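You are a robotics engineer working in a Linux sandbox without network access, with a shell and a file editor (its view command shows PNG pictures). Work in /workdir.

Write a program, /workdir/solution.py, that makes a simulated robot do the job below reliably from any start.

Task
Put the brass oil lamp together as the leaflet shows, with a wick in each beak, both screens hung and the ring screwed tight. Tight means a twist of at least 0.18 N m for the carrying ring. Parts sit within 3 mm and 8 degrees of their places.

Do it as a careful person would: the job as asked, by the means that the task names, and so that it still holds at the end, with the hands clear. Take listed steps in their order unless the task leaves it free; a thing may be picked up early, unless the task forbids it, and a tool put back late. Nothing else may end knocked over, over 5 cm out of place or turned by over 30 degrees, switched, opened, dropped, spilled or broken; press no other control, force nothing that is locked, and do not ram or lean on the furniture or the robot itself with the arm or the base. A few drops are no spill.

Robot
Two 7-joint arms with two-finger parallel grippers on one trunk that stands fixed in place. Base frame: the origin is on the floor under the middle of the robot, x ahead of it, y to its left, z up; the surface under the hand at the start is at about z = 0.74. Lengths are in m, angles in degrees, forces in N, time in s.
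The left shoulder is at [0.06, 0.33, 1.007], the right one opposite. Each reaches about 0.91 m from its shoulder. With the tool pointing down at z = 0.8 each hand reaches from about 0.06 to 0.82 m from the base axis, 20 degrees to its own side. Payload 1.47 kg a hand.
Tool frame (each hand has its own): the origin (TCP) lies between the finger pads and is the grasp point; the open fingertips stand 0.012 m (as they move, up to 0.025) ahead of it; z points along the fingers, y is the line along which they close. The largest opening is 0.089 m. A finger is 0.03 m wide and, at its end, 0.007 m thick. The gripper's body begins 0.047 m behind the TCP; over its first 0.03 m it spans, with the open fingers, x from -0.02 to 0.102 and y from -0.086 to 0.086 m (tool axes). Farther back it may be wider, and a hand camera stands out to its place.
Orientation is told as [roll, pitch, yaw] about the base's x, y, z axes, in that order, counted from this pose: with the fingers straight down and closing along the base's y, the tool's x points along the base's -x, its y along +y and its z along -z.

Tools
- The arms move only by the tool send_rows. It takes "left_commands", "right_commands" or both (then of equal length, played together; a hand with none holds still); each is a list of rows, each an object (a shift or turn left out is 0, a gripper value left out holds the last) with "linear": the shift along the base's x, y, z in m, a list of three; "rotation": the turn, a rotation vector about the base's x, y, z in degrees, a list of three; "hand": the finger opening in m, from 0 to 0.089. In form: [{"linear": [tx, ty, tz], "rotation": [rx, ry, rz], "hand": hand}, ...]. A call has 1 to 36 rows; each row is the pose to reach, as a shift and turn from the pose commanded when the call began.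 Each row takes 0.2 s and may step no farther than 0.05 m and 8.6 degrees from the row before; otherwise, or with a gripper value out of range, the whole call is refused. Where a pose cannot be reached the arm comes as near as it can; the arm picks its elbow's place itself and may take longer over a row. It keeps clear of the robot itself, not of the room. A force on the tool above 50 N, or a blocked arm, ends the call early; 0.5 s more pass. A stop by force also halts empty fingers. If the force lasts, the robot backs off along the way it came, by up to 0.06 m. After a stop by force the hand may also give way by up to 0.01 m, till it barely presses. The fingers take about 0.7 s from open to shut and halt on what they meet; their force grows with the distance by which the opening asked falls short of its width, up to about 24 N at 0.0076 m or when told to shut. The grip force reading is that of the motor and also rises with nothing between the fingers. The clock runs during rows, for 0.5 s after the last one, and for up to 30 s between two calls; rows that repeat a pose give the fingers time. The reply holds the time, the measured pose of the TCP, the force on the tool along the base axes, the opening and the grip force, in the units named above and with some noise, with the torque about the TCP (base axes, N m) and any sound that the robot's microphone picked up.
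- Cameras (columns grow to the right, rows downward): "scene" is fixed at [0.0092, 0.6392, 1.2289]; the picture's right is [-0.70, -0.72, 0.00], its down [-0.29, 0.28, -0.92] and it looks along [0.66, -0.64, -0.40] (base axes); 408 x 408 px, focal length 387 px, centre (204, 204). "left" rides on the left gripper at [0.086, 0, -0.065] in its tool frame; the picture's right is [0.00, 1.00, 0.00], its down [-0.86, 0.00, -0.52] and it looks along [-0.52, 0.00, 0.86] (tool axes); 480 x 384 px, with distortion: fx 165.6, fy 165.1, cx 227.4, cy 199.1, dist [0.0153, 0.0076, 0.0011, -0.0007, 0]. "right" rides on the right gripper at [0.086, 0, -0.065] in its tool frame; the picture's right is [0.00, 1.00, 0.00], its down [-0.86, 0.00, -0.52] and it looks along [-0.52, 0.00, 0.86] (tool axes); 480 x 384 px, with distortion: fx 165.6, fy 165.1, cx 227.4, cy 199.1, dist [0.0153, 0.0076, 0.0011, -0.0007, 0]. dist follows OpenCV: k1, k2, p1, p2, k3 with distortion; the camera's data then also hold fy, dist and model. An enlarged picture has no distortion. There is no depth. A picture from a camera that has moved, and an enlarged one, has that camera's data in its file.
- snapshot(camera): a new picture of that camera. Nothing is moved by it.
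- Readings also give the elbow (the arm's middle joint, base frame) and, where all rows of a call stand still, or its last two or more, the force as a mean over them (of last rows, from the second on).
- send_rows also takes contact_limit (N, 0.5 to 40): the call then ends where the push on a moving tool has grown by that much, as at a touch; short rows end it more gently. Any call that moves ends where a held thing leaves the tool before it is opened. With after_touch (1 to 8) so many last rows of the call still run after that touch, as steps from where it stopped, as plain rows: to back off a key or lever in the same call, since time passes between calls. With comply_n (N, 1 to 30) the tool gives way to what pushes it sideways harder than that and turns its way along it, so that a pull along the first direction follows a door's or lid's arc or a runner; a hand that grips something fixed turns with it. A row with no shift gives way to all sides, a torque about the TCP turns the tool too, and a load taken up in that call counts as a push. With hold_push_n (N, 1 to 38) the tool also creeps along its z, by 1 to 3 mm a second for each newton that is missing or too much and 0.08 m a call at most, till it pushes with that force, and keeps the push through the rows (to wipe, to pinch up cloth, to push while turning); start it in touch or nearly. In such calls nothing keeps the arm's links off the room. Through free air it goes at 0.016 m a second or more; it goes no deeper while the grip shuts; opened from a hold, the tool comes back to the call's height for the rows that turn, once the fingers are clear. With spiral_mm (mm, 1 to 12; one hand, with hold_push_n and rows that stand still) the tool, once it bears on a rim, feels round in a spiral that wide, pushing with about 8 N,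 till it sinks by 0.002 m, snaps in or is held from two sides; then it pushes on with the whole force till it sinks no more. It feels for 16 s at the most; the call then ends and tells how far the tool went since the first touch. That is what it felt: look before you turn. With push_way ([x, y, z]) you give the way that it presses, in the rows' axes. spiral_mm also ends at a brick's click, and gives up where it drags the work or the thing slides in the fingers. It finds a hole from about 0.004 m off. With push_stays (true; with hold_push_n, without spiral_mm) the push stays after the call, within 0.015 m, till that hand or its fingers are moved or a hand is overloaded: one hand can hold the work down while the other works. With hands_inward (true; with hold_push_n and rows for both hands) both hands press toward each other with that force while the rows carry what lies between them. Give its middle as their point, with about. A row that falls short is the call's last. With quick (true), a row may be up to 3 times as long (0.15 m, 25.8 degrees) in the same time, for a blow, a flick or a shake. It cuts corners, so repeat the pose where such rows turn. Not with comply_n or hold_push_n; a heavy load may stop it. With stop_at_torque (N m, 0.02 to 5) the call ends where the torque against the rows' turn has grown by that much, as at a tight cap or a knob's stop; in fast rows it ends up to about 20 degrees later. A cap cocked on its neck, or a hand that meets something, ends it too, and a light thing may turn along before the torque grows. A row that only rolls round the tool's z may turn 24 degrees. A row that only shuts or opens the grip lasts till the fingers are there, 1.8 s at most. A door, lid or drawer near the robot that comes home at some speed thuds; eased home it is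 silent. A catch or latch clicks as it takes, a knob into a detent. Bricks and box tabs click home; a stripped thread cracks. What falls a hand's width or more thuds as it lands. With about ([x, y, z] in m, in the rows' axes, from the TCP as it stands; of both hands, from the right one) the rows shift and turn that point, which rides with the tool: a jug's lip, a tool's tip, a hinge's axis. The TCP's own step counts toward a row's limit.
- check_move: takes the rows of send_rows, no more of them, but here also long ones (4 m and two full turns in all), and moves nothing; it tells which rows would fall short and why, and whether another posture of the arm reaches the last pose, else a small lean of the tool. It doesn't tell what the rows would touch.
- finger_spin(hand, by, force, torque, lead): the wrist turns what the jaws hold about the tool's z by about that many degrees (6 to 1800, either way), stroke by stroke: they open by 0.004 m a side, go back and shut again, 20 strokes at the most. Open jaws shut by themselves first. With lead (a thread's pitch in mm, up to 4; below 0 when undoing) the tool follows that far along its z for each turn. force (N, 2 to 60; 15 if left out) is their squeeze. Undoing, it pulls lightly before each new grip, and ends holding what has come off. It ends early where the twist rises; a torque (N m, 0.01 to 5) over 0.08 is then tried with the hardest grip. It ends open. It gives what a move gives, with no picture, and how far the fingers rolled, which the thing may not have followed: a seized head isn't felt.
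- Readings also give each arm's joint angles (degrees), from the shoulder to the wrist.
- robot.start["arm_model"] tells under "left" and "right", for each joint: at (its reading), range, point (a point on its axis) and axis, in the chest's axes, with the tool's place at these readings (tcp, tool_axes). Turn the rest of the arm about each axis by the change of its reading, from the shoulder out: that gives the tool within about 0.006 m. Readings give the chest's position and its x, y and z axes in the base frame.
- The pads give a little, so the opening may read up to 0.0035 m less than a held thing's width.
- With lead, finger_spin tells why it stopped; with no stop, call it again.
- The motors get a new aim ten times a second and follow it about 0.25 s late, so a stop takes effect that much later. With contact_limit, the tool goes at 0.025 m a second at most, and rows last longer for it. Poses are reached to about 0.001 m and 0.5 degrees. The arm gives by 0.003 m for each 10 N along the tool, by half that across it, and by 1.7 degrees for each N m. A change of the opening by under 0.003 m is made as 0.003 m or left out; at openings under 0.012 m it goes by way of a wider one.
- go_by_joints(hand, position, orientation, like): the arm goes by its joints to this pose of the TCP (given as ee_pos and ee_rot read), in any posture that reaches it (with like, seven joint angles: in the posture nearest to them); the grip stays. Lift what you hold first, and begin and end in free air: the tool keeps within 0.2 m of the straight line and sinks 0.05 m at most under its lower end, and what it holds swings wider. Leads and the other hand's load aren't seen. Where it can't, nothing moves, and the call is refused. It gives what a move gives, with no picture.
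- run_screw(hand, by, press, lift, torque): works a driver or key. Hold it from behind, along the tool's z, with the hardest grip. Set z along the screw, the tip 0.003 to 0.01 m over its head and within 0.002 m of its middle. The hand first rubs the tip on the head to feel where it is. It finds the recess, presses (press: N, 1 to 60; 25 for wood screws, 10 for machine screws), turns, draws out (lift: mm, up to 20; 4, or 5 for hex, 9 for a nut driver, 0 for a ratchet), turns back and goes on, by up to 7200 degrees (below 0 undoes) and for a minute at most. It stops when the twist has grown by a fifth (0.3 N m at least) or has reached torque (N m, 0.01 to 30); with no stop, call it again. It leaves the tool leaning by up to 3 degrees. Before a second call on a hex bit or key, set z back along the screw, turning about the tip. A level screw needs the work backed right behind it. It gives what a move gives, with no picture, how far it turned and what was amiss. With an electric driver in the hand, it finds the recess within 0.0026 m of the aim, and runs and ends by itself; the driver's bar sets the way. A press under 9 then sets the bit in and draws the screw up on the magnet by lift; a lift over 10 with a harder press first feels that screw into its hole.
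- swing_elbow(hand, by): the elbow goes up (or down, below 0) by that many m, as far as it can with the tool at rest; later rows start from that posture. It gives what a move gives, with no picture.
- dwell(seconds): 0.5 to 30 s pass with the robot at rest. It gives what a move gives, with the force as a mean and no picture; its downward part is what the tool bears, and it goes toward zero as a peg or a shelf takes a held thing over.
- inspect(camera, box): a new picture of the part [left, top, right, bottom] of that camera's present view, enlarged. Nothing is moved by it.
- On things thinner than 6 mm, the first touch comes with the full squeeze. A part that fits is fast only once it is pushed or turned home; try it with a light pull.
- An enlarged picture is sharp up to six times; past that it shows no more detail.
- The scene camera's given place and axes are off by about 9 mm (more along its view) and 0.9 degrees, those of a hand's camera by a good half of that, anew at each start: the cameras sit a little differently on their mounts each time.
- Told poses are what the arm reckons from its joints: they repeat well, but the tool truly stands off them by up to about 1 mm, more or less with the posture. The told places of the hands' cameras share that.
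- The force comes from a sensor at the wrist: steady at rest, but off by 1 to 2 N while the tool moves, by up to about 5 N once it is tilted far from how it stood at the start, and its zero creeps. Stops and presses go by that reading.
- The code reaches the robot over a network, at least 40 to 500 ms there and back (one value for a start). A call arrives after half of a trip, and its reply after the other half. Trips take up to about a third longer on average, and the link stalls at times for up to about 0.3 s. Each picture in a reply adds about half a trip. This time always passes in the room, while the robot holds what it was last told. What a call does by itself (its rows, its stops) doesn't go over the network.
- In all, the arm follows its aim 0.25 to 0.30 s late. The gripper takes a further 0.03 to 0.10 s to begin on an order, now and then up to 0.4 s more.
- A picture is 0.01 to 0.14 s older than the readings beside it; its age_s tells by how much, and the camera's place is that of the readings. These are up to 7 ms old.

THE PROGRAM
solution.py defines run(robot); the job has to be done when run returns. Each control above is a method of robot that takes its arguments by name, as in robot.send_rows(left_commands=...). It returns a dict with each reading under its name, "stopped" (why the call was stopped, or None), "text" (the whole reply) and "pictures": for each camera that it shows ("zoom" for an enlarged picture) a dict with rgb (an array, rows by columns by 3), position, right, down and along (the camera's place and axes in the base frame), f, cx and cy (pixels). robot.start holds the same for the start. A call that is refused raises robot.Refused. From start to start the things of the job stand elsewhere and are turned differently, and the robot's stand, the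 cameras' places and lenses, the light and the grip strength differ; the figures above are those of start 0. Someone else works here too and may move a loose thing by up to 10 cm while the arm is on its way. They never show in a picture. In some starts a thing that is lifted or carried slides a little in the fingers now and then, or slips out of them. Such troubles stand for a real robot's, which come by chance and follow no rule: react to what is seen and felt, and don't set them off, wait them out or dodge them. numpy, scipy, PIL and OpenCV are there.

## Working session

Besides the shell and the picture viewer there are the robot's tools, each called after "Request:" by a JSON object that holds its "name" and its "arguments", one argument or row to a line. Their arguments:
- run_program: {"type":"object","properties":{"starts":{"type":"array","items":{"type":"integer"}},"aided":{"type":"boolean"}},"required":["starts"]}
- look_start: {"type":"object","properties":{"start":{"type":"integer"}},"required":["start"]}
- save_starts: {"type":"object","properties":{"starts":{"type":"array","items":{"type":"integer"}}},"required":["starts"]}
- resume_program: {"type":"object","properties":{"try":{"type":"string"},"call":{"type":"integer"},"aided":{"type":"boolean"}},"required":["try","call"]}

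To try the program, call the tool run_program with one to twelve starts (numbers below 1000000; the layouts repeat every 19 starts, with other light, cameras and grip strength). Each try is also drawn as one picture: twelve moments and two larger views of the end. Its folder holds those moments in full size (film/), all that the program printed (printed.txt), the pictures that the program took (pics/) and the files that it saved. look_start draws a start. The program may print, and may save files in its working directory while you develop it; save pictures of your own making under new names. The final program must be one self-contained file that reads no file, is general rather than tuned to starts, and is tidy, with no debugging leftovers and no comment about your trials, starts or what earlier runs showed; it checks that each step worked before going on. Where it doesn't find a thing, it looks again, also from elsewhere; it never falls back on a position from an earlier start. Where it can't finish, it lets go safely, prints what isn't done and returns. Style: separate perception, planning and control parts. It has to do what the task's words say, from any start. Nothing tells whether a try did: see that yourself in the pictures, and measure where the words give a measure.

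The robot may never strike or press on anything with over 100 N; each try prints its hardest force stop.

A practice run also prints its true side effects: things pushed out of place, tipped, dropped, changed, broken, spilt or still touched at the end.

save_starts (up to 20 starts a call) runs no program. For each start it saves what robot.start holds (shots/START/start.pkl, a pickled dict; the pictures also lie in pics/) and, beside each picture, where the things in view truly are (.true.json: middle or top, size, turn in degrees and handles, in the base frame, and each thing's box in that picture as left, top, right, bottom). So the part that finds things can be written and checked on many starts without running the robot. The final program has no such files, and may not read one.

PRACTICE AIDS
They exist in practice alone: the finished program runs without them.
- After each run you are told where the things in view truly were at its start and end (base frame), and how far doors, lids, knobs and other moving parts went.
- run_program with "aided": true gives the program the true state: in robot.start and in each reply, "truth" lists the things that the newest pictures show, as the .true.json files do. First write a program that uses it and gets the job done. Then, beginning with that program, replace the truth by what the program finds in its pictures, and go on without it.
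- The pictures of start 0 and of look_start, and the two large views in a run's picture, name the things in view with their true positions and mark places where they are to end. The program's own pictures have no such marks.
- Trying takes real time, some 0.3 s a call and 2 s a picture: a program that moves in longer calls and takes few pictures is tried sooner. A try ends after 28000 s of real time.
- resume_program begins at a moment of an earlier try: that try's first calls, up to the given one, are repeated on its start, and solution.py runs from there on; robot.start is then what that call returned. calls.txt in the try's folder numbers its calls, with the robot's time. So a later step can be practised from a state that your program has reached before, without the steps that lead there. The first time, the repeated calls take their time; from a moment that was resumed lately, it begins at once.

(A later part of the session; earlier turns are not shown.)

Request:
{"name": "run_program", "arguments": {
  "starts": [11,12,13,14],
  "aided": true
}}

```text
start 11: the program ran to its end; ended at 777 s after 437 calls; force stops 0; side effects: none; picture: runs/023_start11/film.png
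truly, at the start (base frame, m): lamp foot middle [0.605, 0.08, 0.844], turned -7.0 degrees; lamp baluster middle [0.461, -0.09, 0.759], turned -54.0 degrees; drip dish middle [0.689, 0.305, 0.75], turned 35.0 degrees; brass bead middle [0.499, 0.19, 0.75], turned 11.0 degrees; oil font middle [0.487, 0.322, 0.755], turned 144.0 degrees; wick holder middle [0.42, -0.224, 0.757], turned 165.0 degrees; wick holder middle [0.445, -0.464, 0.757], turned -7.0 degrees; wick holder middle [0.359, -0.482, 0.757], turned -96.0 degrees; wick holder middle [0.402, -0.459, 0.757], turned -153.0 degrees; domed cover middle [0.77, -0.049, 0.753], turned 96.0 degrees; screen arm middle [0.625, -0.393, 0.751], turned -119.0 degrees; lamp screen middle [0.523, -0.242, 0.758], turned 18.0 degrees; lamp screen middle [0.511, -0.167, 0.746], turned -149.0 degrees; carrying ring middle [0.684, -0.12, 0.748], turned -83.0 degrees; screen rest middle [0.567, -0.227, 0.772], turned -72.0 degrees; wick stand middle [0.422, -0.35, 0.753], turned -90.0 degrees
truly, at the end (base frame, m): lamp foot middle [0.42, 0.019, 0.844], turned -13.0 degrees; lamp baluster middle [0.42, 0.019, 0.799], turned -80.0 degrees; drip dish middle [0.419, 0.018, 0.828], turned 127.0 degrees; brass bead middle [0.419, 0.019, 0.848], turned 171.0 degrees; oil font middle [0.42, 0.019, 0.873], turned 133.0 degrees; wick holder middle [0.454, -0.017, 0.893], turned -152.0 degrees; wick holder middle [0.457, 0.052, 0.893], turned 113.0 degrees; wick holder middle [0.386, 0.056, 0.893], turned 55.0 degrees; wick holder middle [0.383, -0.015, 0.893], turned -8.0 degrees; domed cover middle [0.42, 0.019, 0.901], turned 135.0 degrees; screen arm middle [0.42, 0.019, 0.925], turned -47.0 degrees; lamp screen middle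 [0.472, -0.039, 0.916], turned -47.0 degrees; lamp screen middle [0.367, 0.077, 0.916], turned 133.0 degrees; carrying ring middle [0.42, 0.019, 0.965], turned -100.0 degrees; wick stand middle [0.422, -0.35, 0.753], turned -90.0 degrees
The lamp is put together.

start 12: the program ran to its end; ended at 1443 s after 581 calls; force stops 0; side effects: ol knop is still touched; picture: runs/023_start12/film.png
truly, at the start (base frame, m): lamp foot middle [0.493, -0.077, 0.844], turned -91.0 degrees; lamp baluster middle [0.45, 0.216, 0.759], turned 60.0 degrees; drip dish middle [0.482, 0.096, 0.75], turned 166.0 degrees; brass bead middle [0.612, 0.235, 0.75], turned -65.0 degrees; oil font middle [0.395, 0.385, 0.755], turned 101.0 degrees; wick holder middle [0.401, -0.255, 0.757], turned -169.0 degrees; wick holder middle [0.44, -0.196, 0.757], turned -136.0 degrees; wick holder middle [0.399, -0.143, 0.757], turned -46.0 degrees; domed cover middle [0.339, -0.056, 0.753], turned 158.0 degrees; screen arm middle [0.6, -0.202, 0.751], turned 97.0 degrees; lamp screen middle [0.29, -0.106, 0.746], turned 170.0 degrees; lamp screen middle [0.452, -0.269, 0.749], turned -135.0 degrees; carrying ring middle [0.546, -0.536, 0.748], turned 8.0 degrees; screen rest middle [0.511, -0.323, 0.772], turned -105.0 degrees; leaflet middle [0.798, -0.437, 0.873], turned -83.0 degrees; wick stand middle [0.322, -0.35, 0.753], turned -90.0 degrees
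truly, at the end (base frame, m): lamp foot middle [0.482, -0.042, 0.844], turned -90.0 degrees; lamp baluster middle [0.482, -0.042, 0.799], turned -47.0 degrees; drip dish middle [0.481, -0.042, 0.828], turned -170.0 degrees; brass bead middle [0.482, -0.036, 0.984], turned -128.0 degrees; oil font middle [0.395, 0.385, 0.755], turned 101.0 degrees; wick holder middle [0.401, -0.255, 0.757], turned -169.0 degrees; wick holder middle [0.44, -0.196, 0.757], turned -136.0 degrees; wick holder middle [0.399, -0.143, 0.757], turned -46.0 degrees; wick holder middle [0.28, -0.447, 0.757], turned -64.0 degrees; domed cover middle [0.339, -0.056, 0.753], turned 158.0 degrees; screen arm middle [0.6, -0.202, 0.751], turned 97.0 degrees; lamp screen middle [0.29, -0.106, 0.746], turned 170.0 degrees; lamp screen middle [0.452, -0.269, 0.749], turned -135.0 degrees; carrying ring middle [0.546, -0.536, 0.748], turned 8.0 degrees; screen rest middle [0.511, -0.323, 0.772], turned -105.0 degrees; wick stand middle [0.322, -0.35, 0.753], turned -90.0 degrees
Trying again: the bead slipped out of the fingers.
Trying again: the bead does not go into its seat.
Trying again: the bead does not go into its seat.
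Trying again: the bead does not go into its seat.
Trying again: the bead does not go into its seat.
Trying again: the bead does not go into its seat.
Trying again: the bead does not go into its seat.
Trying again: there is no room for the bead.
Trying again: there is no room for the bead.
Giving up: there is no room for the bead.
The right hand could not be cleared: there is no room for the bead.
Not done: oil font not mounted, cover not mounted, screen arm not mounted, screen not mounted, screen not mounted, carrying ring not mounted, bead not mounted, wick holder not mounted, wick holder not mounted, wick holder not mounted, wick holder not mounted, ring not tight.

start 13: the program ran to its end; ended at 917 s after 433 calls; force stops 0; side effects: none; picture: runs/023_start13/film.png
truly, at the start (base frame, m): lamp foot middle [0.728, -0.033, 0.844], turned 2.0 degrees; lamp baluster middle [0.46, 0.252, 0.759], turned 131.0 degrees; drip dish middle [0.581, 0.141, 0.75], turned -20.0 degrees; brass bead middle [0.419, 0.026, 0.75], turned 141.0 degrees; oil font middle [0.562, 0.368, 0.755], turned -115.0 degrees; wick holder middle [0.699, -0.162, 0.757], turned 161.0 degrees; wick holder middle [0.489, -0.008, 0.757], turned 73.0 degrees; wick holder middle [0.526, -0.101, 0.757], turned 39.0 degrees; wick holder middle [0.476, -0.157, 0.757], turned -149.0 degrees; domed cover middle [0.432, 0.168, 0.753], turned 20.0 degrees; screen arm middle [0.461, -0.497, 0.751], turned 172.0 degrees; lamp screen middle [0.542, -0.033, 0.746], turned -51.0 degrees; lamp screen middle [0.703, -0.447, 0.758], turned -61.0 degrees; carrying ring middle [0.735, -0.229, 0.748], turned 72.0 degrees; wick stand middle [0.422, -0.3, 0.753], turned -90.0 degrees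; screen rest middle [0.637, -0.25, 0.772], turned -90.0 degrees
truly, at the end (base frame, m): lamp foot middle [0.414, 0.111, 0.844], turned 2.0 degrees; lamp baluster middle [0.414, 0.111, 0.799], turned 104.0 degrees; drip dish middle [0.414, 0.11, 0.828], turned 44.0 degrees; brass bead middle [0.414, 0.11, 0.848], turned 126.0 degrees; oil font middle [0.414, 0.111, 0.873], turned -130.0 degrees; wick holder middle [0.446, 0.15, 0.893], turned -164.0 degrees; wick holder middle [0.452, 0.079, 0.893], turned 72.0 degrees; wick holder middle [0.382, 0.073, 0.893], turned 63.0 degrees; wick holder middle [0.375, 0.144, 0.893], turned -142.0 degrees; domed cover middle [0.414, 0.11, 0.901], turned 14.0 degrees; screen arm middle [0.414, 0.11, 0.925], turned -41.0 degrees; lamp screen middle [0.473, 0.06, 0.916], turned -37.0 degrees; lamp screen middle [0.355, 0.162, 0.916], turned 139.0 degrees; carrying ring middle [0.414, 0.111, 0.965], turned -86.0 degrees; wick stand middle [0.422, -0.3, 0.753], turned -90.0 degrees
The lamp is put together.

start 14: the program ran to its end; ended at 849 s after 471 calls; force stops 0; side effects: none; picture: runs/023_start14/film.png
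truly, at the start (base frame, m): lamp foot middle [0.563, -0.077, 0.844], turned -89.0 degrees; lamp baluster middle [0.564, 0.228, 0.759], turned -88.0 degrees; drip dish middle [0.588, 0.112, 0.75], turned -117.0 degrees; brass bead middle [0.472, 0.054, 0.75], turned -7.0 degrees; oil font middle [0.624, 0.372, 0.755], turned 165.0 degrees; wick holder middle [0.625, -0.206, 0.757], turned -105.0 degrees; wick holder middle [0.751, -0.212, 0.757], turned 138.0 degrees; wick holder middle [0.423, -0.272, 0.757], turned -41.0 degrees; wick holder middle [0.415, -0.05, 0.757], turned 9.0 degrees; domed cover middle [0.865, 0.108, 0.753], turned -63.0 degrees; screen arm middle [0.594, -0.326, 0.751], turned 79.0 degrees; lamp screen middle [0.743, -0.28, 0.746], turned 56.0 degrees; lamp screen middle [0.726, -0.341, 0.756], turned 91.0 degrees; carrying ring middle [0.712, -0.482, 0.748], turned 145.0 degrees; wick stand middle [0.472, -0.3, 0.753], turned -90.0 degrees; screen rest middle [0.687, -0.25, 0.772], turned -90.0 degrees
truly, at the end (base frame, m): lamp foot middle [0.521, -0.019, 0.844], turned -88.0 degrees; lamp baluster middle [0.521, -0.019, 0.799], turned 178.0 degrees; drip dish middle [0.52, -0.019, 0.828], turned 65.0 degrees; brass bead middle [0.521, -0.019, 0.848], turned -41.0 degrees; oil font middle [0.52, -0.019, 0.873], turned 124.0 degrees; wick holder middle [0.561, 0.009, 0.893], turned -66.0 degrees; wick holder middle [0.492, 0.022, 0.893], turned -111.0 degrees; wick holder middle [0.479, -0.047, 0.893], turned -5.0 degrees; wick holder middle [0.549, -0.06, 0.893], turned 118.0 degrees; domed cover middle [0.521, -0.019, 0.901], turned 43.0 degrees; screen arm middle [0.521, -0.019, 0.925], turned -56.0 degrees; lamp screen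 middle [0.564, -0.084, 0.916], turned -56.0 degrees; lamp screen middle [0.477, 0.045, 0.916], turned 124.0 degrees; carrying ring middle [0.521, -0.019, 0.965], turned -102.0 degrees; wick stand middle [0.472, -0.3, 0.753], turned -90.0 degrees
Trying again: the screen arm slipped out of the fingers.
The lamp is put together.
```

```bash
cd /workdir && cat dev/lg.sh && grep -n "MISHAP\|PICK\|PUT_\|UNLOAD\|STOCK\|PASS_OVER\|MOUNT_NEXT\|SLID" runs/023_start12/log.txt | cut -c1-220 | head -90
```

```text
#!/bin/bash
# lg.sh run_dir [from-pattern] [to-pattern] : key events of a log
sed -n "/${2:-FIRST_LOOK}/,/${3:-^END}/p" /workdir/runs/$1/log.txt | grep -v " zoom " | grep -E "^[A-Z]|contact_limit|STOP|>>|hold_push|Error|File" | sed -E 's/ +/ /g; s/\[ /[/g; s/STOP stopped in row ([0-9]+) \([a-z]+ hand\): the force on the tool changed.*/TOUCH \1/; s/contact_limit=/c/; s/ rows / /; s/-0\.([] ])/0\1/g; s/([0-9])\.([] ])/\1\2/g; s/ r\[0 0 0\]//g' | cut -c1-190
34:STOCK missing []
37:PICK <right grip [1] cost 0.0 at [492.9 -77.4 930.5] z[ 0. -0. -1.]> 
55:MOUNT_NEXT baluster
56:PICK <left grip [1] cost 0.0 at [460.  211.3 790.4] z[-0.6  0.1 -0.8]> 
69:PUT_ON <left grip [] cost 0.1 at [476.8 -51.  830.6] z[ 0.3  0.5 -0.8]> 
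89:MOUNT_NEXT drip dish
90:PICK <left grip [0] cost 0.2 at [486.7  96.4 778.7] z[-0.6 -0.2 -0.8]> 
102:PUT_ON <left grip [] cost 0.1 at [486.4 -40.3 856. ] z[-0.5 -0.3 -0.8]> 
122:MOUNT_NEXT bead
123:PICK <right grip [0] cost 0.1 at [608.6 232.3 771.2] z[ 0.6  0.1 -0.8]> 
137:PUT_ON <right grip [] cost 0.1 at [480.2 -40.5 869.4] z[ 0.  -0.6 -0.8]> 
140:MISHAP in put_on the bead slipped out of the fingers
141:MISHAP in mount_next the bead slipped out of the fingers
142:TAKE_STOCK 
172:STOCK missing [] bead[658.2  59.2 750. ]t0
173:MOUNT_NEXT bead
174:PICK <right grip [0] cost 0.1 at [657.9  55.3 771.2] z[ 0.   0.6 -0.8]> 
185:PUT_ON <right grip [] cost 0.1 at [481.1 -37.5 869.3] z[ 0.  -0.6 -0.8]> 
230:MISHAP in put_on the bead does not go into its seat
231:MISHAP in mount_next the bead does not go into its seat
232:UNLOAD right 
233:PUT_DOWN <right grip [] cost 0.1 at [514.5 148.8 770.5] z[ 0.4 -0.4 -0.8]> 
241:TAKE_STOCK 
270:STOCK missing []
271:MOUNT_NEXT bead
272:PICK <right grip [0] cost 0.1 at [514.4 147.3 771.3] z[ 0.4 -0.4 -0.8]> 
283:PUT_ON <right grip [] cost 0.1 at [484.4 -44.  869.5] z[-0.5  0.2 -0.8]> 
328:MISHAP in put_on the bead does not go into its seat
329:MISHAP in mount_next the bead does not go into its seat
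330:UNLOAD right 
331:PUT_DOWN <right grip [] cost 0.1 at [511.3 147.7 770.5] z[ 0.4 -0.4 -0.8]> 
339:TAKE_STOCK 
368:STOCK missing []
369:MOUNT_NEXT bead
370:PICK <right grip [0] cost 0.1 at [512.3 145.1 771.4] z[ 0.4 -0.4 -0.8]> 
381:PUT_ON <right grip [] cost 0.1 at [484.8 -44.  869.9] z[-0.5  0.2 -0.8]> 
426:MISHAP in put_on the bead does not go into its seat
427:MISHAP in mount_next the bead does not go into its seat
428:UNLOAD right 
429:PUT_DOWN <right grip [] cost 0.1 at [511.1 148.  770.8] z[ 0.4 -0.4 -0.8]> 
437:TAKE_STOCK 
466:STOCK missing []
467:MOUNT_NEXT bead
468:PICK <right grip [0] cost 0.1 at [513.2 144.4 774.5] z[ 0.4 -0.4 -0.8]> 
479:PUT_ON <right grip [] cost 0.1 at [481.1 -39.  870. ] z[ 0.  -0.6 -0.8]> 
524:MISHAP in put_on the bead does not go into its seat
525:MISHAP in mount_next the bead does not go into its seat
526:UNLOAD right 
527:PUT_DOWN <right grip [] cost 0.1 at [514.7 148.7 773.4] z[ 0.4 -0.4 -0.8]> 
535:TAKE_STOCK 
564:STOCK missing []
565:MOUNT_NEXT bead
566:PICK <right grip [0] cost 0.1 at [514.4 146.4 771.3] z[ 0.4 -0.4 -0.8]> 
577:PUT_ON <right grip [] cost 0.1 at [484.  -44.1 869.7] z[-0.5  0.2 -0.8]> 
622:MISHAP in put_on the bead does not go into its seat
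623:MISHAP in mount_next the bead does not go into its seat
624:UNLOAD right 
625:PUT_DOWN <right grip [] cost 0.1 at [513.5 148.5 770.8] z[ 0.4 -0.4 -0.8]> 
633:TAKE_STOCK 
662:STOCK missing []
663:MOUNT_NEXT bead
664:PICK <right grip [0] cost 0.1 at [512.9 148.1 771.3] z[ 0.4 -0.4 -0.8]> 
675:PUT_ON <right grip [] cost 0.1 at [485.1 -44.1 869.1] z[-0.5  0.2 -0.8]> 
720:MISHAP in put_on the bead does not go into its seat
721:MISHAP in mount_next the bead does not go into its seat
722:UNLOAD right 
723:MISHAP in unload there is no room for the bead
724:UNLOAD right 
725:MISHAP in unload there is no room for the bead
726:UNLOAD right 
727:MISHAP in unload there is no room for the bead
```

View /workdir/runs/023_start12/film.png

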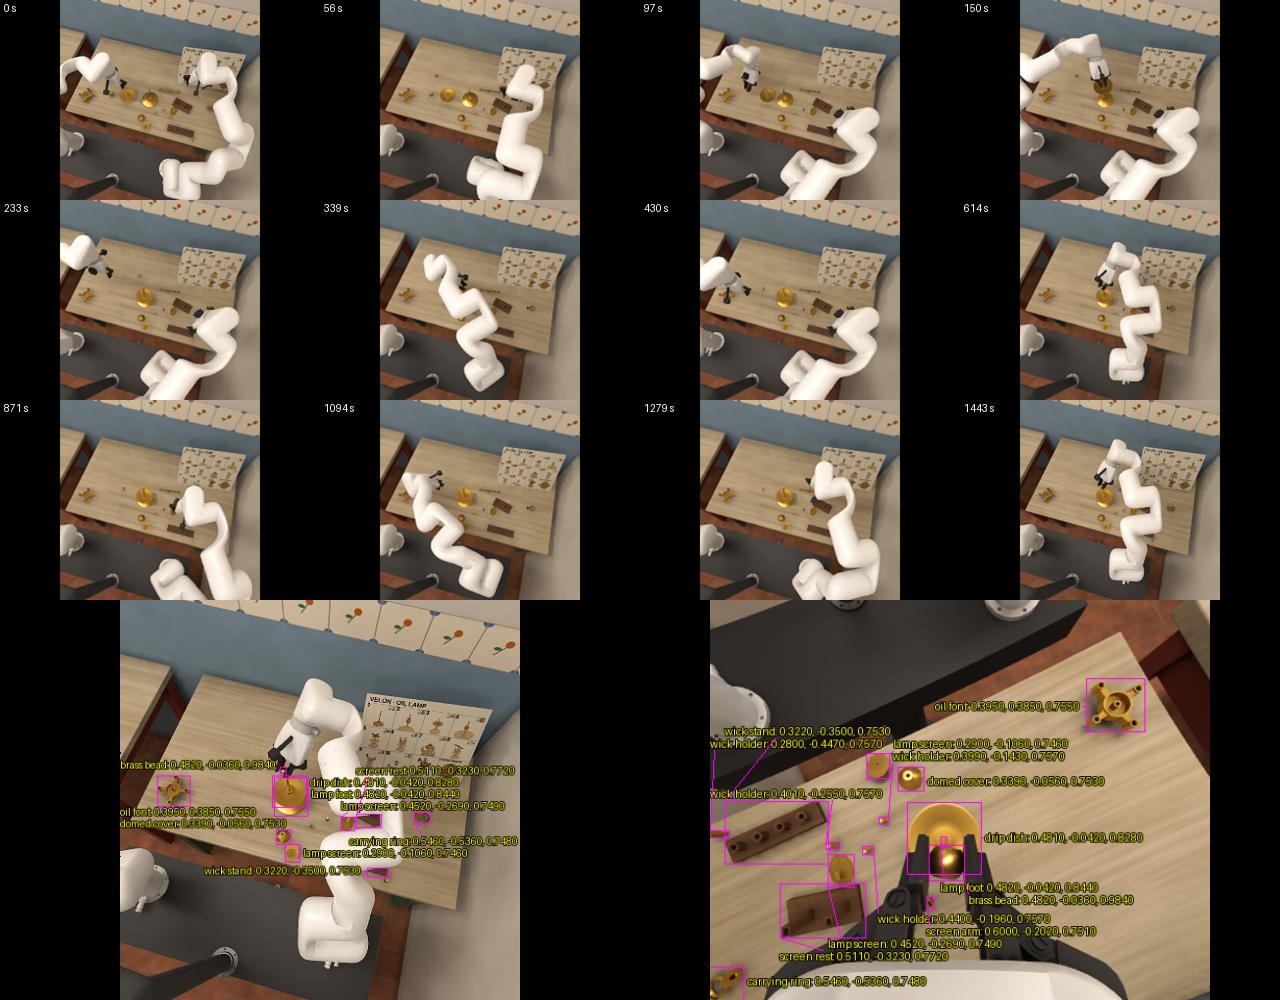

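```bash
cd /workdir && cat dev/tr.py; python3 dev/tr.py 023_start12 bead 100 260 | head -40; sed -n 137,141p runs/023_start12/log.txt | cut -c1-200; sed -n 165,232p runs/023_start12/log.txt | cut -c1-200; cat dev/ov.py
```

```text
# tr.py run pattern [from to]: changes of the truth of things whose name holds pattern, over the logged views
import pickle,sys,re
d=pickle.load(open(f'/workdir/runs/{sys.argv[1]}/log.pkl','rb')); lo,hi=map(int,sys.argv[3:5]) if len(sys.argv)>4 else (0,1e9); last=set()
for n,v in d['views'].items():
    if lo<=n<=hi and v['truth']:
        now=[f"{t['name'].split()[-1]}{[round(x*1000) for x in t['centre']]}y{t.get('yaw'):.0f}t{t.get('tilt')}".replace(' ','') for t in v['truth'] if re.search(sys.argv[2],t['name']) and 'centre' in t]
        new=[x for x in now if x not in last]; last|=set(now)
        if new: print(n,*new)
101 bead[612,235,750]y-65t0
113 bead[658,59,752]y168t97
146 bead[481,-42,985]y-5t99
147 bead[481,-41,986]y-5t99
149 bead[481,-42,974]y-5t99
158 bead[486,-48,985]y-5t100
161 bead[483,-41,974]y-5t99
170 bead[493,-47,985]y-5t99
171 bead[494,-47,985]y-5t99
173 bead[482,-40,975]y-5t100
187 bead[517,146,752]y36t97
226 bead[480,-42,986]y-124t97
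229 bead[481,-42,974]y-125t97
238 bead[488,-42,985]y-124t97
241 bead[481,-42,974]y-124t97
250 bead[481,-36,986]y-124t97
253 bead[482,-42,974]y-124t97
PUT_ON <right grip [] cost 0.1 at [480.2 -40.5 869.4] z[ 0.  -0.6 -0.8]> 
  107 t214 r joints dq [  4.6  16.9  -4.8   1.2  -1.8 -36.4 -31. ] P[599.4 177.8 869.1] F[-1.5 -1.  -6.4] T[  7. -41.   8.] g0.0 STOP stopped (right hand): the held thing left the tool; the commanded 
     >> heard: thud
MISHAP in put_on the bead slipped out of the fingers
MISHAP in mount_next the bead slipped out of the fingers
  130 t248 r joints  P[ 639.5 -299.7 1050.5] F[-0.2  0.  -0.8] T[ 0. -4. -1.] g88.8 
  131 t248 r zoom [32, 70, 232, 230] 
  132 t248 r zoom [222, 70, 422, 230] 
  133 t250 r joints  P[ 459.  -346.1 1060.5] F[0.3 0.  0.4] T[-1.  6. -2.] g88.8 
  134 t250 r zoom [32, 70, 232, 230] 
  135 t250 r zoom [222, 70, 422, 230] 
SEATED bead None d[0. 0. 0.] r[0. 0. 0.] s0.00/0
STOCK missing [] bead[658.2  59.2 750. ]t0
MOUNT_NEXT bead
PICK <right grip [0] cost 0.1 at [657.9  55.3 771.2] z[ 0.   0.6 -0.8]> 
  136 t252 r rows n=1 P[ 459.2 -346.4 1060.4] F[0.6 0.  0.3] T[ 1. 10. -1.] g42.5 
  137 t255 r joints  P[657.8  55.1 856.5] F[ 0.4 -0.3 -0.4] T[7. 4. 3.] g42.5 
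  138 t255 r zoom [187, 205, 267, 269] 
CONFIRM bead True d[-0.7 -0.4  0. ] r[ 0.   0.  -1.7]
  139 t258 r rows n=11 contact_limit=4 P[656.8  55.2 809.2] F[-0.1 -0.3  0.1] T[ 4. -2. -3.] g42.5 
  140 t258 r zoom [187, 215, 267, 279] 
CONFIRM bead True d[-0.2  0.1  0. ] r[ 0.  -0.   1.7]
  141 t261 r rows n=12 contact_limit=4 P[656.9  54.5 771.1] F[ 0.4 -0.2  0. ] T[3. 5. 2.] g42.5 
  142 t262 r rows n=1 P[656.9  54.5 771.3] F[ 0.3 -0.3  0. ] T[4. 4. 2.] g24.7 
  143 t264 r rows n=9 P[656.9  55.5 856.4] F[ 0.2 -0.1 -0.7] T[0. 2. 0.] g24.7 
PUT_ON <right grip [] cost 0.1 at [481.1 -37.5 869.3] z[ 0.  -0.6 -0.8]> 
  144 t268 r joints dq [-4.4  0.3  4.9 -0.2 -0.7  0.4  0.5] P[ 428.2  -57.5 1100. ] F[ 0.4 -0.8 -1. ] T[11.  7. -3.] g24.7 
  145 t271 r joints  P[ 481.3  -37.7 1005.2] F[ 0.9 -0.1 -1.1] T[ 0. 13. -9.] g24.7 
  146 t271 r zoom [167, 206, 287, 302] 
  147 t271 l zoom [188, 243, 268, 307] 
LOCATE#28 bead d[ 0.   1.  -0.4] r[ 0.  0. -0.] s0.54/58 | foot [-1.1  0.2] 
  148 t273 r rows n=4 P[481.  -37.5 994.1] F[ 0.6 -0.5 -1. ] T[ 5. 10. -6.] g24.7 
  149 t273 r zoom [168, 206, 288, 302] 
  150 t273 l zoom [187, 241, 267, 305] 
LOCATE#29 bead d[0.3 0.7 0. ] r[0. 0. 0.] s0.79/53 | foot [ 0.4 -0.2] 
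  151 t274 r rows n=3 P[481.7 -37.5 988.2] F[ 0.1 -0.7 -1.1] T[ 7.  2. -1.] g24.7 
  152 t277 r rows n=36 contact_limit=4.5 P[481.7 -36.6 981. ] F[ 0.6 -0.5 -0.1] T[ 4.  8. -5.] g24.7 STOP stopped in row 10 (right hand): the force on the tool changed by as much as was asked; the com
  153 t294 r rows n=2 hold_push_n=5 spiral_mm=2.5 push_way=[0, 0, -1] P[483.3 -37.8 981.1] F[-0.6  0.7  4.1] T[ 3. 11. -6.] g24.7 
  154 t296 r rows n=36 contact_limit=4.5 P[483.5 -38.6 981.2] F[0.4 0.2 0.7] T[ 3.  7. -5.] g24.7 STOP stopped in row 4 (right hand): the force on the tool changed by as much as was asked; the command
  155 t313 r rows n=2 hold_push_n=5 spiral_mm=4.5 push_way=[0, 0, -1] P[486.2 -44.3 980.2] F[ 1.2 -0.7  3.6] T[ 5.  3. -2.] g24.7 
  156 t314 r rows n=36 contact_limit=4.5 P[485.8 -44.8 980. ] F[ 0.3 -0.6  0.6] T[ 5.  4. -2.] g24.7 STOP stopped in row 4 (right hand): the force on the tool changed by as much as was asked; the comm
  157 t316 r rows n=5 P[ 485.1  -44.3 1004.8] F[ 0.4 -0.5 -1.4] T[ 1.  6. -4.] g24.7 
  158 t316 r zoom [172, 211, 287, 303] 
  159 t316 l zoom [188, 244, 268, 308] 
LOCATE#30 bead d[ 0.2  0.4 -0. ] r[0. 0. 0.] s0.80/49 | foot [-0.2 -0.3] 
  160 t318 r rows n=5 P[482.5 -37.  993.8] F[ 0.2 -0.4 -1. ] T[ 4.  4. -3.] g24.7 
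  161 t318 r zoom [170, 206, 290, 302] 
  162 t318 l zoom [188, 241, 268, 305] 
LOCATE#31 bead d[-0.2  0.2  0.1] r[0. 0. 0.] s0.77/53 | foot [0.  0.4] 
  163 t320 r rows n=2 P[482.7 -37.1 988.9] F[ 0.4 -0.5 -1. ] T[ 5.  6. -4.] g24.7 
  164 t322 r rows n=36 contact_limit=4.5 P[483.  -37.3 980.9] F[ 0.4 -0.5  0.2] T[ 5.  4. -3.] g24.7 STOP stopped in row 9 (right hand): the force on the tool changed by as much as was asked; the comm
  165 t339 r rows n=2 hold_push_n=5 spiral_mm=2.5 push_way=[0, 0, -1] P[484.3 -37.1 980.9] F[0.7 0.9 3.7] T[ 4.  0. -2.] g24.7 
  166 t340 r rows n=36 contact_limit=4.5 P[484.3 -37.2 980.9] F[0.5 0.  1. ] T[ 4.  2. -2.] g24.7 STOP stopped in row 3 (right hand): the force on the tool changed by as much as was asked; the command
  167 t358 r rows n=2 hold_push_n=5 spiral_mm=4.5 push_way=[0, 0, -1] P[492.5 -43.1 975.4] F[ 5.5 -0.2  3. ] T[ 5. -7. -2.] g24.7 
  168 t359 r rows n=36 contact_limit=4.5 P[493.1 -43.3 974.8] F[ 1.7 -0.5 -0.4] T[ 2. 11. -9.] g24.7 STOP stopped in row 4 (right hand): the force on the tool changed by as much as was asked; the comm
  169 t361 r rows n=7 P[ 492.8  -42.7 1004.6] F[-0.3 -0.2 -0.7] T[ 5. -2.  2.] g24.7 
  170 t361 r zoom [178, 213, 288, 301] 
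  171 t361 l zoom [189, 244, 269, 308] 
LOCATE#32 bead d[-0.1 -0.3 -0. ] r[-0.  0.  0.] s0.67/47 | foot [-0.4  1. ] 
  172 t364 r rows n=6 P[481.7 -36.3 994.2] F[ 0.6 -0.3 -0.5] T[ 7.  8. -6.] g24.7 
  173 t364 r zoom [170, 206, 290, 302] 
  174 t364 l zoom [188, 241, 268, 305] 
LOCATE#33 bead d[ 0.2  0.3 -0.3] r[0. 0. 0.] s0.77/55 | foot [ 0.1 -0.9] 
  175 t365 r rows n=3 P[482.2 -37.4 988.3] F[ 0.4 -0.6 -0.9] T[ 7.  6. -4.] g24.7 
  176 t368 r rows n=36 contact_limit=4.5 P[482.4 -37.4 981. ] F[ 0.3 -0.6  0.4] T[ 7.  4. -2.] g24.7 STOP stopped in row 10 (right hand): the force on the tool changed by as much as was asked; the com
  177 t385 r rows n=2 hold_push_n=5 spiral_mm=2.5 push_way=[0, 0, -1] P[483.5 -37.1 981.1] F[0.5 1.2 4.3] T[ 1.  6. -5.] g24.7 
  178 t387 r rows n=36 contact_limit=4.5 P[483.6 -37.9 980.9] F[0.  0.5 0.5] T[-2.  2. -2.] g24.7 STOP stopped in row 4 (right hand): the force on the tool changed by as much as was asked; the command
  179 t404 r rows n=2 hold_push_n=5 spiral_mm=4.5 push_way=[0, 0, -1] P[491.5 -42.1 976.6] F[ 3.7 -0.5  1.9] T[ 2. -5. -2.] g24.7 
  180 t405 r rows n=36 contact_limit=4.5 P[492.1 -42.2 975.9] F[ 3.4 -1.1  0.6] T[-1. -2. -3.] g24.7 STOP stopped in row 4 (right hand): the force on the tool changed by as much as was asked; the comm
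  181 t407 r rows n=6 P[ 489.8  -41.3 1004.8] F[-0.1  0.3 -0.8] T[-3.  0. -1.] g24.7 
MISHAP in put_on the bead does not go into its seat
MISHAP in mount_next the bead does not go into its seat
UNLOAD right 
# ov.py run idx... : overlays of logged fits
exec(open('/workdir/dev/lib.py').read())
d,view,_=load_run(sys.argv[1]); ims=[]
for k in map(int,sys.argv[2:]):
    r=d['log'][k]
    th=as_things(r.get('after') if r['kind']=='locate' else r['scene']); p=th[r['part']]; p.frame=r['held'] if r['kind']=='locate' else r['after']
    for i,n in enumerate(r['views'][:2]):
        v=view(n); v.colours
        if r['kind']=='locate': v.told=r['corr'][i]; v.camera.correction=np.eye(4)
        im=overlay(v,[p],th,flip=False)
        if r['kind']=='locate' and r['lamp']:
            L=Thing(joined('l',[(th[j].shape,th[j].frame) for j in r['lamp']]),np.eye(4)); v.rgb,keep=im,v.rgb; im=overlay(v,[L],[t for j,t in enumerate(th) if j not in r['lamp']],flip=False)
        ims.append(im[::-1,::-1])
sheet(ims,int(os.environ.get('C',4)))
```

```bash
cd /workdir && cat src/c_vision_find.py
```

```text
# ======================================================================================
# Perception: finding the table and the things on it
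# ======================================================================================

TABLE_TOP = 0.74


@dataclass
class Table:
    """The table's edges. Walls stand at its back and at its right."""
    front: float
    back: float
    right: float
    left: float
    top: float = TABLE_TOP

    def holds(self, points, margin=0.0):
        x, y = points[..., 0], points[..., 1]
        return (x > self.front + margin) & (x < self.back - margin) & (y > self.right + margin) & (y < self.left - margin)


def level_grid(xs, ys, height=TABLE_TOP):
    return np.stack(np.broadcast_arrays(xs[:, None], ys, height), axis=-1)


def sample(view, image, points):
    """An image's values where points show, and which points are in the view."""
    pixels, depths = view.project(points.reshape(-1, 3))
    pixels = pixels.reshape(-1, points.shape[-2], 2)
    shown = view.holds(pixels) & (depths.reshape(pixels.shape[:2]) > 0)
    return lookup(image, pixels).reshape(points.shape[:-1] + image.shape[2:]), shown.reshape(points.shape[:-1])


def vote(views, colour, points):
    """How much points look like a material, as the mean over the views that show them."""
    samples = [sample(view, view.colours[colour][0], points) for view in views]
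    return sum(values * shown for values, shown in samples) / np.maximum(sum(shown for _, shown in samples), 1)


def learn_table_colour(view):
    """Takes the commonest colour on the table under the camera as that camera's white."""
    eye = view.frame[:3, 3]
    colours, shown = sample(view, view.rgb, level_grid(np.linspace(0.42, 0.62, 40), eye[1] + np.linspace(-0.22, 0.22, 80)))
    colours = colours[shown] + 1.0
    view.camera.table_colour = np.median(colours / colours[:, 1:2], axis=0) * np.median(colours[:, 1])


def find_table(views):
    """The table's edges, where its colour ends in the wide views."""
    xs, ys = np.arange(0.05, 1.3, 0.004), np.arange(-1.0, 0.9, 0.004)
    samples = [sample(view, view.colours[BOARD][0], level_grid(xs, ys)) for view in views]
    board = cv2.morphologyEx(np.max([values * shown for values, shown in samples], axis=0), cv2.MORPH_CLOSE, np.ones((7, 7)))

    def ends(places, profile, inside):
        off = places[profile < 0.5]
        return off[off < inside].max(initial=places[0]), off[off > inside].min(initial=places[-1])

    front, back = ends(xs, np.percentile(board[:, (ys > -0.15) & (ys < 0.4)], 70, axis=1), 0.55)
    right, left = ends(ys, np.percentile(board[(xs > front + 0.02) & (xs < front + 0.42)], 80, axis=0), 0.0)
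    return Table(front, back, right, left)


def find_leaflet(views, table):
    """The leaflet: paper along a leaning face, with bare table before it and beside it."""
    along = np.linspace(-0.2, 0.2, 15)
    face = np.array([(0.5 * z, y, z) for y in along for z in (0.006, 0.015, 0.05)]
                    + [(0.5 * z, y, z) for y in (-0.205, 0.205) for z in np.linspace(0.01, 0.12, 8)])
    bare = np.array([(x, y, 0) for y in along for x in (-0.005, -0.014)]
                    + [(x, y, 0) for y in (-0.22, 0.22) for x in np.linspace(-0.01, 0.03, 6)])
    best = np.array([table.back - 0.28, table.right + 0.4, 0])
    for spans, count in (((0.14, 0.24, 0.4), 15), ((0.025, 0.05, 0.07), 9), ((0.007, 0.013, 0.018), 7)):
        trials = best + np.array(list(itertools.product(np.linspace(-1, 1, count), repeat=3))) * spans
        turns = Rotation.from_rotvec(np.outer(trials[:, 2], Z)).as_matrix()
        places = np.c_[trials[:, :2], np.full(len(trials), table.top)]
        scores = sum(vote(views, colour, points @ np.swapaxes(turns, 1, 2) + places[:, None]).mean(axis=1)
                     for colour, points in ((PAPER, face), (BOARD, bare)))
        best = trials[np.argmax(scores)]
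    return Thing(LEAFLET, pose((*best[:2], table.top)) @ spin(Z, best[2]))


@dataclass
class Patch:
    """A patch of one colour that no known thing explains, in a window of a view."""
    view: View
    corner: np.ndarray
    mask: np.ndarray
    visible: np.ndarray
    centre: np.ndarray
    place: np.ndarray
    area: float


def behind_leaflet(place, scene):
    local = [carry(inverse(thing.frame), place) for thing in scene if thing.shape is LEAFLET]
    return any(x > 0 and abs(y) < 0.215 for x, y, _ in local)


def find_patches(view, colour, scene, table):
    """The unexplained patches of a colour on the table; their areas are in square metres."""
    known = [thing for thing in scene if thing.shape.colour != WOOD or colour == WOOD]
    margin = 2 * int(1.5 + view.f * MM / (view.frame[2, 3] - table.top)) + 1
    visible = cv2.dilate(view.cover(known), np.ones((margin, margin))) == 0
    steps = np.meshgrid(np.arange(0, view.size[0], 4), np.arange(0, view.size[1], 4))
    over = table.holds(view.meet(np.dstack(steps).reshape(-1, 2), table.top), 0.01 if colour == WOOD else -0.03)
    visible &= over.reshape(steps[0].shape).repeat(4, 0).repeat(4, 1)[:view.size[1], :view.size[0]]
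    mask = ((view.colours[colour][0] > 0.5) & visible).astype(np.uint8)
    _, labels, stats, centres = cv2.connectedComponentsWithStats(cv2.morphologyEx(mask, cv2.MORPH_OPEN, np.ones((2, 2))))
    patches = []
    for label, ((left, top, width, height, count), centre) in enumerate(zip(stats, centres)):
        place = view.meet(centre, table.top + 0.012)[0]
        area = count * (view.project(place)[1] / view.f) ** 2
        if label and count > 25 and area > 70 * MM * MM and not behind_leaflet(place, scene):
            pad = max(width, height) // 2 + 6
            corner = np.maximum((left - pad, top - pad), 0)
            window = np.s_[corner[1]:top + height + pad, corner[0]:left + width + pad]
            patches.append(Patch(view, corner, labels[window] == label, visible[window], centre, place, area))
    return patches


@cache
def resting_poses(shape, fallen):
    """The poses in which a shape may lie on a level top, with its middle over the origin."""
    rests = shape.rests
    if fallen and shape is not PLATE:
        turns = np.arange(0, 360 / shape.order, 45) if shape.order else [0]
        rests = [(tilt, turn) for tilt in range(20, 181, 20) for turn in turns]
    frames = []
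    for tilt, turn in rests:
        span = 360 if tilt % 180 else 360 / shape.order if shape.order else 1
        for yaw in np.arange(0, span, 15 if tilt else 7.5):
            frame = spin(Z, yaw * DEG) @ spin(Y, tilt * DEG) @ spin(Z, turn * DEG)
            frames.append(pose(-np.r_[carry(frame, shape.middle)[:2], carry(frame, shape.vertices)[:, 2].min()]) @ frame)
    return frames


def match_patch(patch, shape, frames, table):
    """Puts the shape behind the patch in each of the poses: (overlap, pose) for those that are near it."""
    view, matches, area = patch.view, [], patch.mask.sum()
    for frame in frames:
        height = table.top + carry(frame, shape.core.mean(axis=0) * (1, 1, 0.6))[2]
        aim = view.meet(patch.centre, height)[0]
        frame = pose((*aim[:2], table.top)) @ frame
        for last in (False, True):
            mask = np.zeros(patch.mask.shape, np.uint8)
            pixels, hulls = view.hulls(shape, frame)
            paint(mask, pixels - patch.corner, {i: hull for i, hull in hulls.items() if i < len(shape.pieces)})
            moments = cv2.moments(mask & patch.visible, True)
            if not 0.55 < moments["m00"] / area < 2.0:
                break
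            if last:
                shared = np.count_nonzero(mask & patch.mask)
                matches.append((shared / (moments["m00"] + area - shared), frame))
            else:
                centre = np.array([moments["m10"], moments["m01"]]) / moments["m00"] + patch.corner
                frame = pose(aim - view.meet(centre, height)[0]) @ frame
    return [match for match in matches if match[0] > 0.45]


def fill(views, shape, frames):
    """How much of a shape's inside has its colour in the views, for each pose."""
    points = shape.core @ np.swapaxes(frames[:, :3, :3], 1, 2) + frames[:, None, :3, 3]
    return vote(views, shape.colour, points).mean(axis=1)


def guesses(shape, views, scene, table, fallen=False):
    """Poses of a shape that would explain patches in the views, the likeliest first, and their scores."""
    frames, matches, overlaps = resting_poses(shape, fallen), [], []
    outlines = [ConvexHull(carry(frame, shape.vertices)[:, axes]).volume
                for frame in frames[::len(frames) // 8 + 1] for axes in ((0, 1), (1, 2))]
    for view in views:
        for patch in find_patches(view, shape.colour, scene, table):
            if not 0.3 * min(outlines) < patch.area < 2.2 * max(outlines):
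                continue
            for overlap, frame in match_patch(patch, shape, frames, table):
                ray = view.frame[:3, 3] - frame[:3, 3]
                lifts = (0, 0.01) if frame[2, 2] < 0.99 else (0,)
                matches += [pose(ray * lift / ray[2]) @ frame for lift in lifts]
                overlaps += [overlap] * len(lifts)
    if not matches:
        return np.empty((0, 4, 4)), np.empty(0)
    matches = np.array(matches)
    scores = np.array(overlaps) * fill(views, shape, matches) ** 2
    order = np.argsort(-scores)
    return matches[order], scores[order]


def lying(shape, frame):
    """A thing on the table; an upright one is kept upright and on it."""
    return Thing(shape, frame, UPRIGHT if frame[2, 2] > 0.9999 else np.array([0.01] * 3 + [0.4] * 3))


def merit(thing, views):
    return thing.support * fill(views, thing.shape, thing.frame[None])[0] * min(thing.seen / 30, 1)


def find_shape(shape, count, views, scene, table, fallen=False):
    """Up to `count` things of a shape that the scene doesn't hold yet, the best matches first."""
    outline = PLATE if shape is SCREEN else shape
    frames, matches = guesses(outline, views, scene, table, fallen)[0], []
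    for _ in range(count + 5):
        if len(frames) == 0 or sum(score > 0.65 for score, _ in matches) >= count:
            break
        middles = frames[:, :3, :3] @ outline.middle + frames[:, :3, 3]
        near = norm((middles - middles[0])[:, :2]) < 0.012
        rivals, trials = frames[near], []
        while len(rivals) and len(trials) < 4:
            trials.append(lying(outline, rivals[0]))
            rivals = rivals[norm(turn_between(rivals[0], rivals)) > 30 * DEG]
        shown = [view for view in views if view.may_show(trials[0])]
        for trial in trials:
            fit([trial], shown, scene + [match for _, match in matches if norm(match.middle - trial.middle) > outline.radius],
                (7, 5, 4, 3, 2, 1.5, 1))
        best = max(trials, key=lambda trial: merit(trial, shown))
        if merit(best, shown) > 0.4:
            matches.append((merit(best, shown), best))
            near |= norm((middles - best.middle)[:, :2]) < 0.6 * outline.radius
        frames = frames[~near]
    found = []
    for _, best in sorted(matches, key=lambda match: -match[0]):
        if len(found) < count and not any(overlap(best, other) for other in scene + found):
            found.append(hooked(best, [view for view in views if view.may_show(best)], scene + found) if shape is SCREEN else best)
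    return found


def overlap(thing, other):
    """Whether two things would share much of their room."""
    if norm(thing.middle - other.middle) > thing.shape.radius + other.shape.radius or other.shape.colour != thing.shape.colour:
        return False
    return np.mean(cKDTree(other.cloud[:, :3]).query(thing.cloud[:, :3])[0] < 3 * MM) > 0.4


def rosette_match(view, frame):
    """How well the face of a screen in this pose shows the engraved rosette (a correlation, up to 1)."""
    y, z = np.meshgrid(*[np.arange(-18, 18.1, 0.5)] * 2)
    radius = np.hypot(y, z)
    petals = norm(np.dstack([y, z])[:, :, None] - circle(9.2, 8))
    engraved = (radius < 3) | (abs(radius - 15.5) < 0.5) | (abs(petals - 2.9) < 0.4).any(axis=2)
    colours, shown = sample(view, view.rgb, carry(frame, MM * np.dstack([0 * y, y, z - 2.5])))
    if shown.mean() < 0.95:
        return 0.0
    fine = [cv2.GaussianBlur(image, (0, 0), 1.2) - cv2.GaussianBlur(image, (0, 0), 7)
            for image in (np.log(colours.sum(axis=2) + 30.0).astype(np.float32), -engraved.astype(np.float32))]
    return cv2.matchTemplate(fine[0], fine[1][2:-2, 2:-2], cv2.TM_CCOEFF_NORMED).max()


def hook_match(view, frame):
    """How much detail a view shows along the edges of the hook of a screen in this pose."""
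    edges = np.vstack([np.linspace(a, b, 6)[1:] for piece in SCREEN.pieces[1:] for a, b in itertools.combinations(piece, 2)
                       if np.count_nonzero(a - b) == 1 and min(a[0], b[0]) < -3 * MM])
    values, shown = sample(view, view.detail, carry(frame, edges))
    return np.mean((values - np.median(sample(view, view.detail, carry(frame, PLATE.core))[0])) * shown)


def hooked(plate, views, scene):
    """The screen with this plate, turned so that its rosette and its hook lie where the views show them."""
    trials = [lying(SCREEN, plate.frame @ twist(np.r_[0, 0, 0, np.pi * axis], PLATE.middle)) for axis in (0 * X, X, Y, Z)]
    scores = []
    for trial in trials:
        fit([trial], views, scene, (2, 1.5, 1))
        facing = [unit(view.frame[:3, 3] - trial.middle) @ trial.frame[:3, 0] for view in views]
        rosette = max([rosette_match(view, trial.frame) for view, f in zip(views, facing) if f > 0.3], default=0)
        hook = sorted(hook_match(view, trial.frame) for view, f in zip(views, facing) if f < -0.2)[-3:]
        sunk = carry(trial.frame, SCREEN.vertices)[:, 2].min() < TABLE_TOP - 4 * MM
        scores.append(trial.support + 2 * ramp(rosette, 0.4, 0.9) + 3 * sum(hook) / max(len(hook), 1) - sunk)
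    return trials[np.argmax(scores)]


def calibrate(views, scene, table):
    """Finds how the cameras truly sit on the hands, from the large things that several views show."""
    things = []
    for shape in (FOOT, DISH, FONT, STAND, REST, COVER, ARM):
        frames, scores = guesses(shape, views, scene + things, table)
        if len(frames) and scores[0] > 0.25:
            things.append(lying(shape, frames[0]))
    cameras = list(dict.fromkeys(view.camera for view in views))
    fit(things, views, scene + things, (20, 16, 12, 9, 6, 4, 3, 2, 1.5), cameras)


def find_things(wanted, views, scene, table):
    """As many of the wanted shapes as the views show, beside the things of the scene."""
    found = []
    for fallen in (False, False, True):
        for shape in STOCK:
            count = wanted.count(shape) - sum(thing.shape is shape for thing in found)
            if count and not (fallen and (shape.colour == WOOD or shape in (FOOT, SCREEN))):
                found += find_shape(shape, count, views, scene + found, table, fallen)
    return found
```

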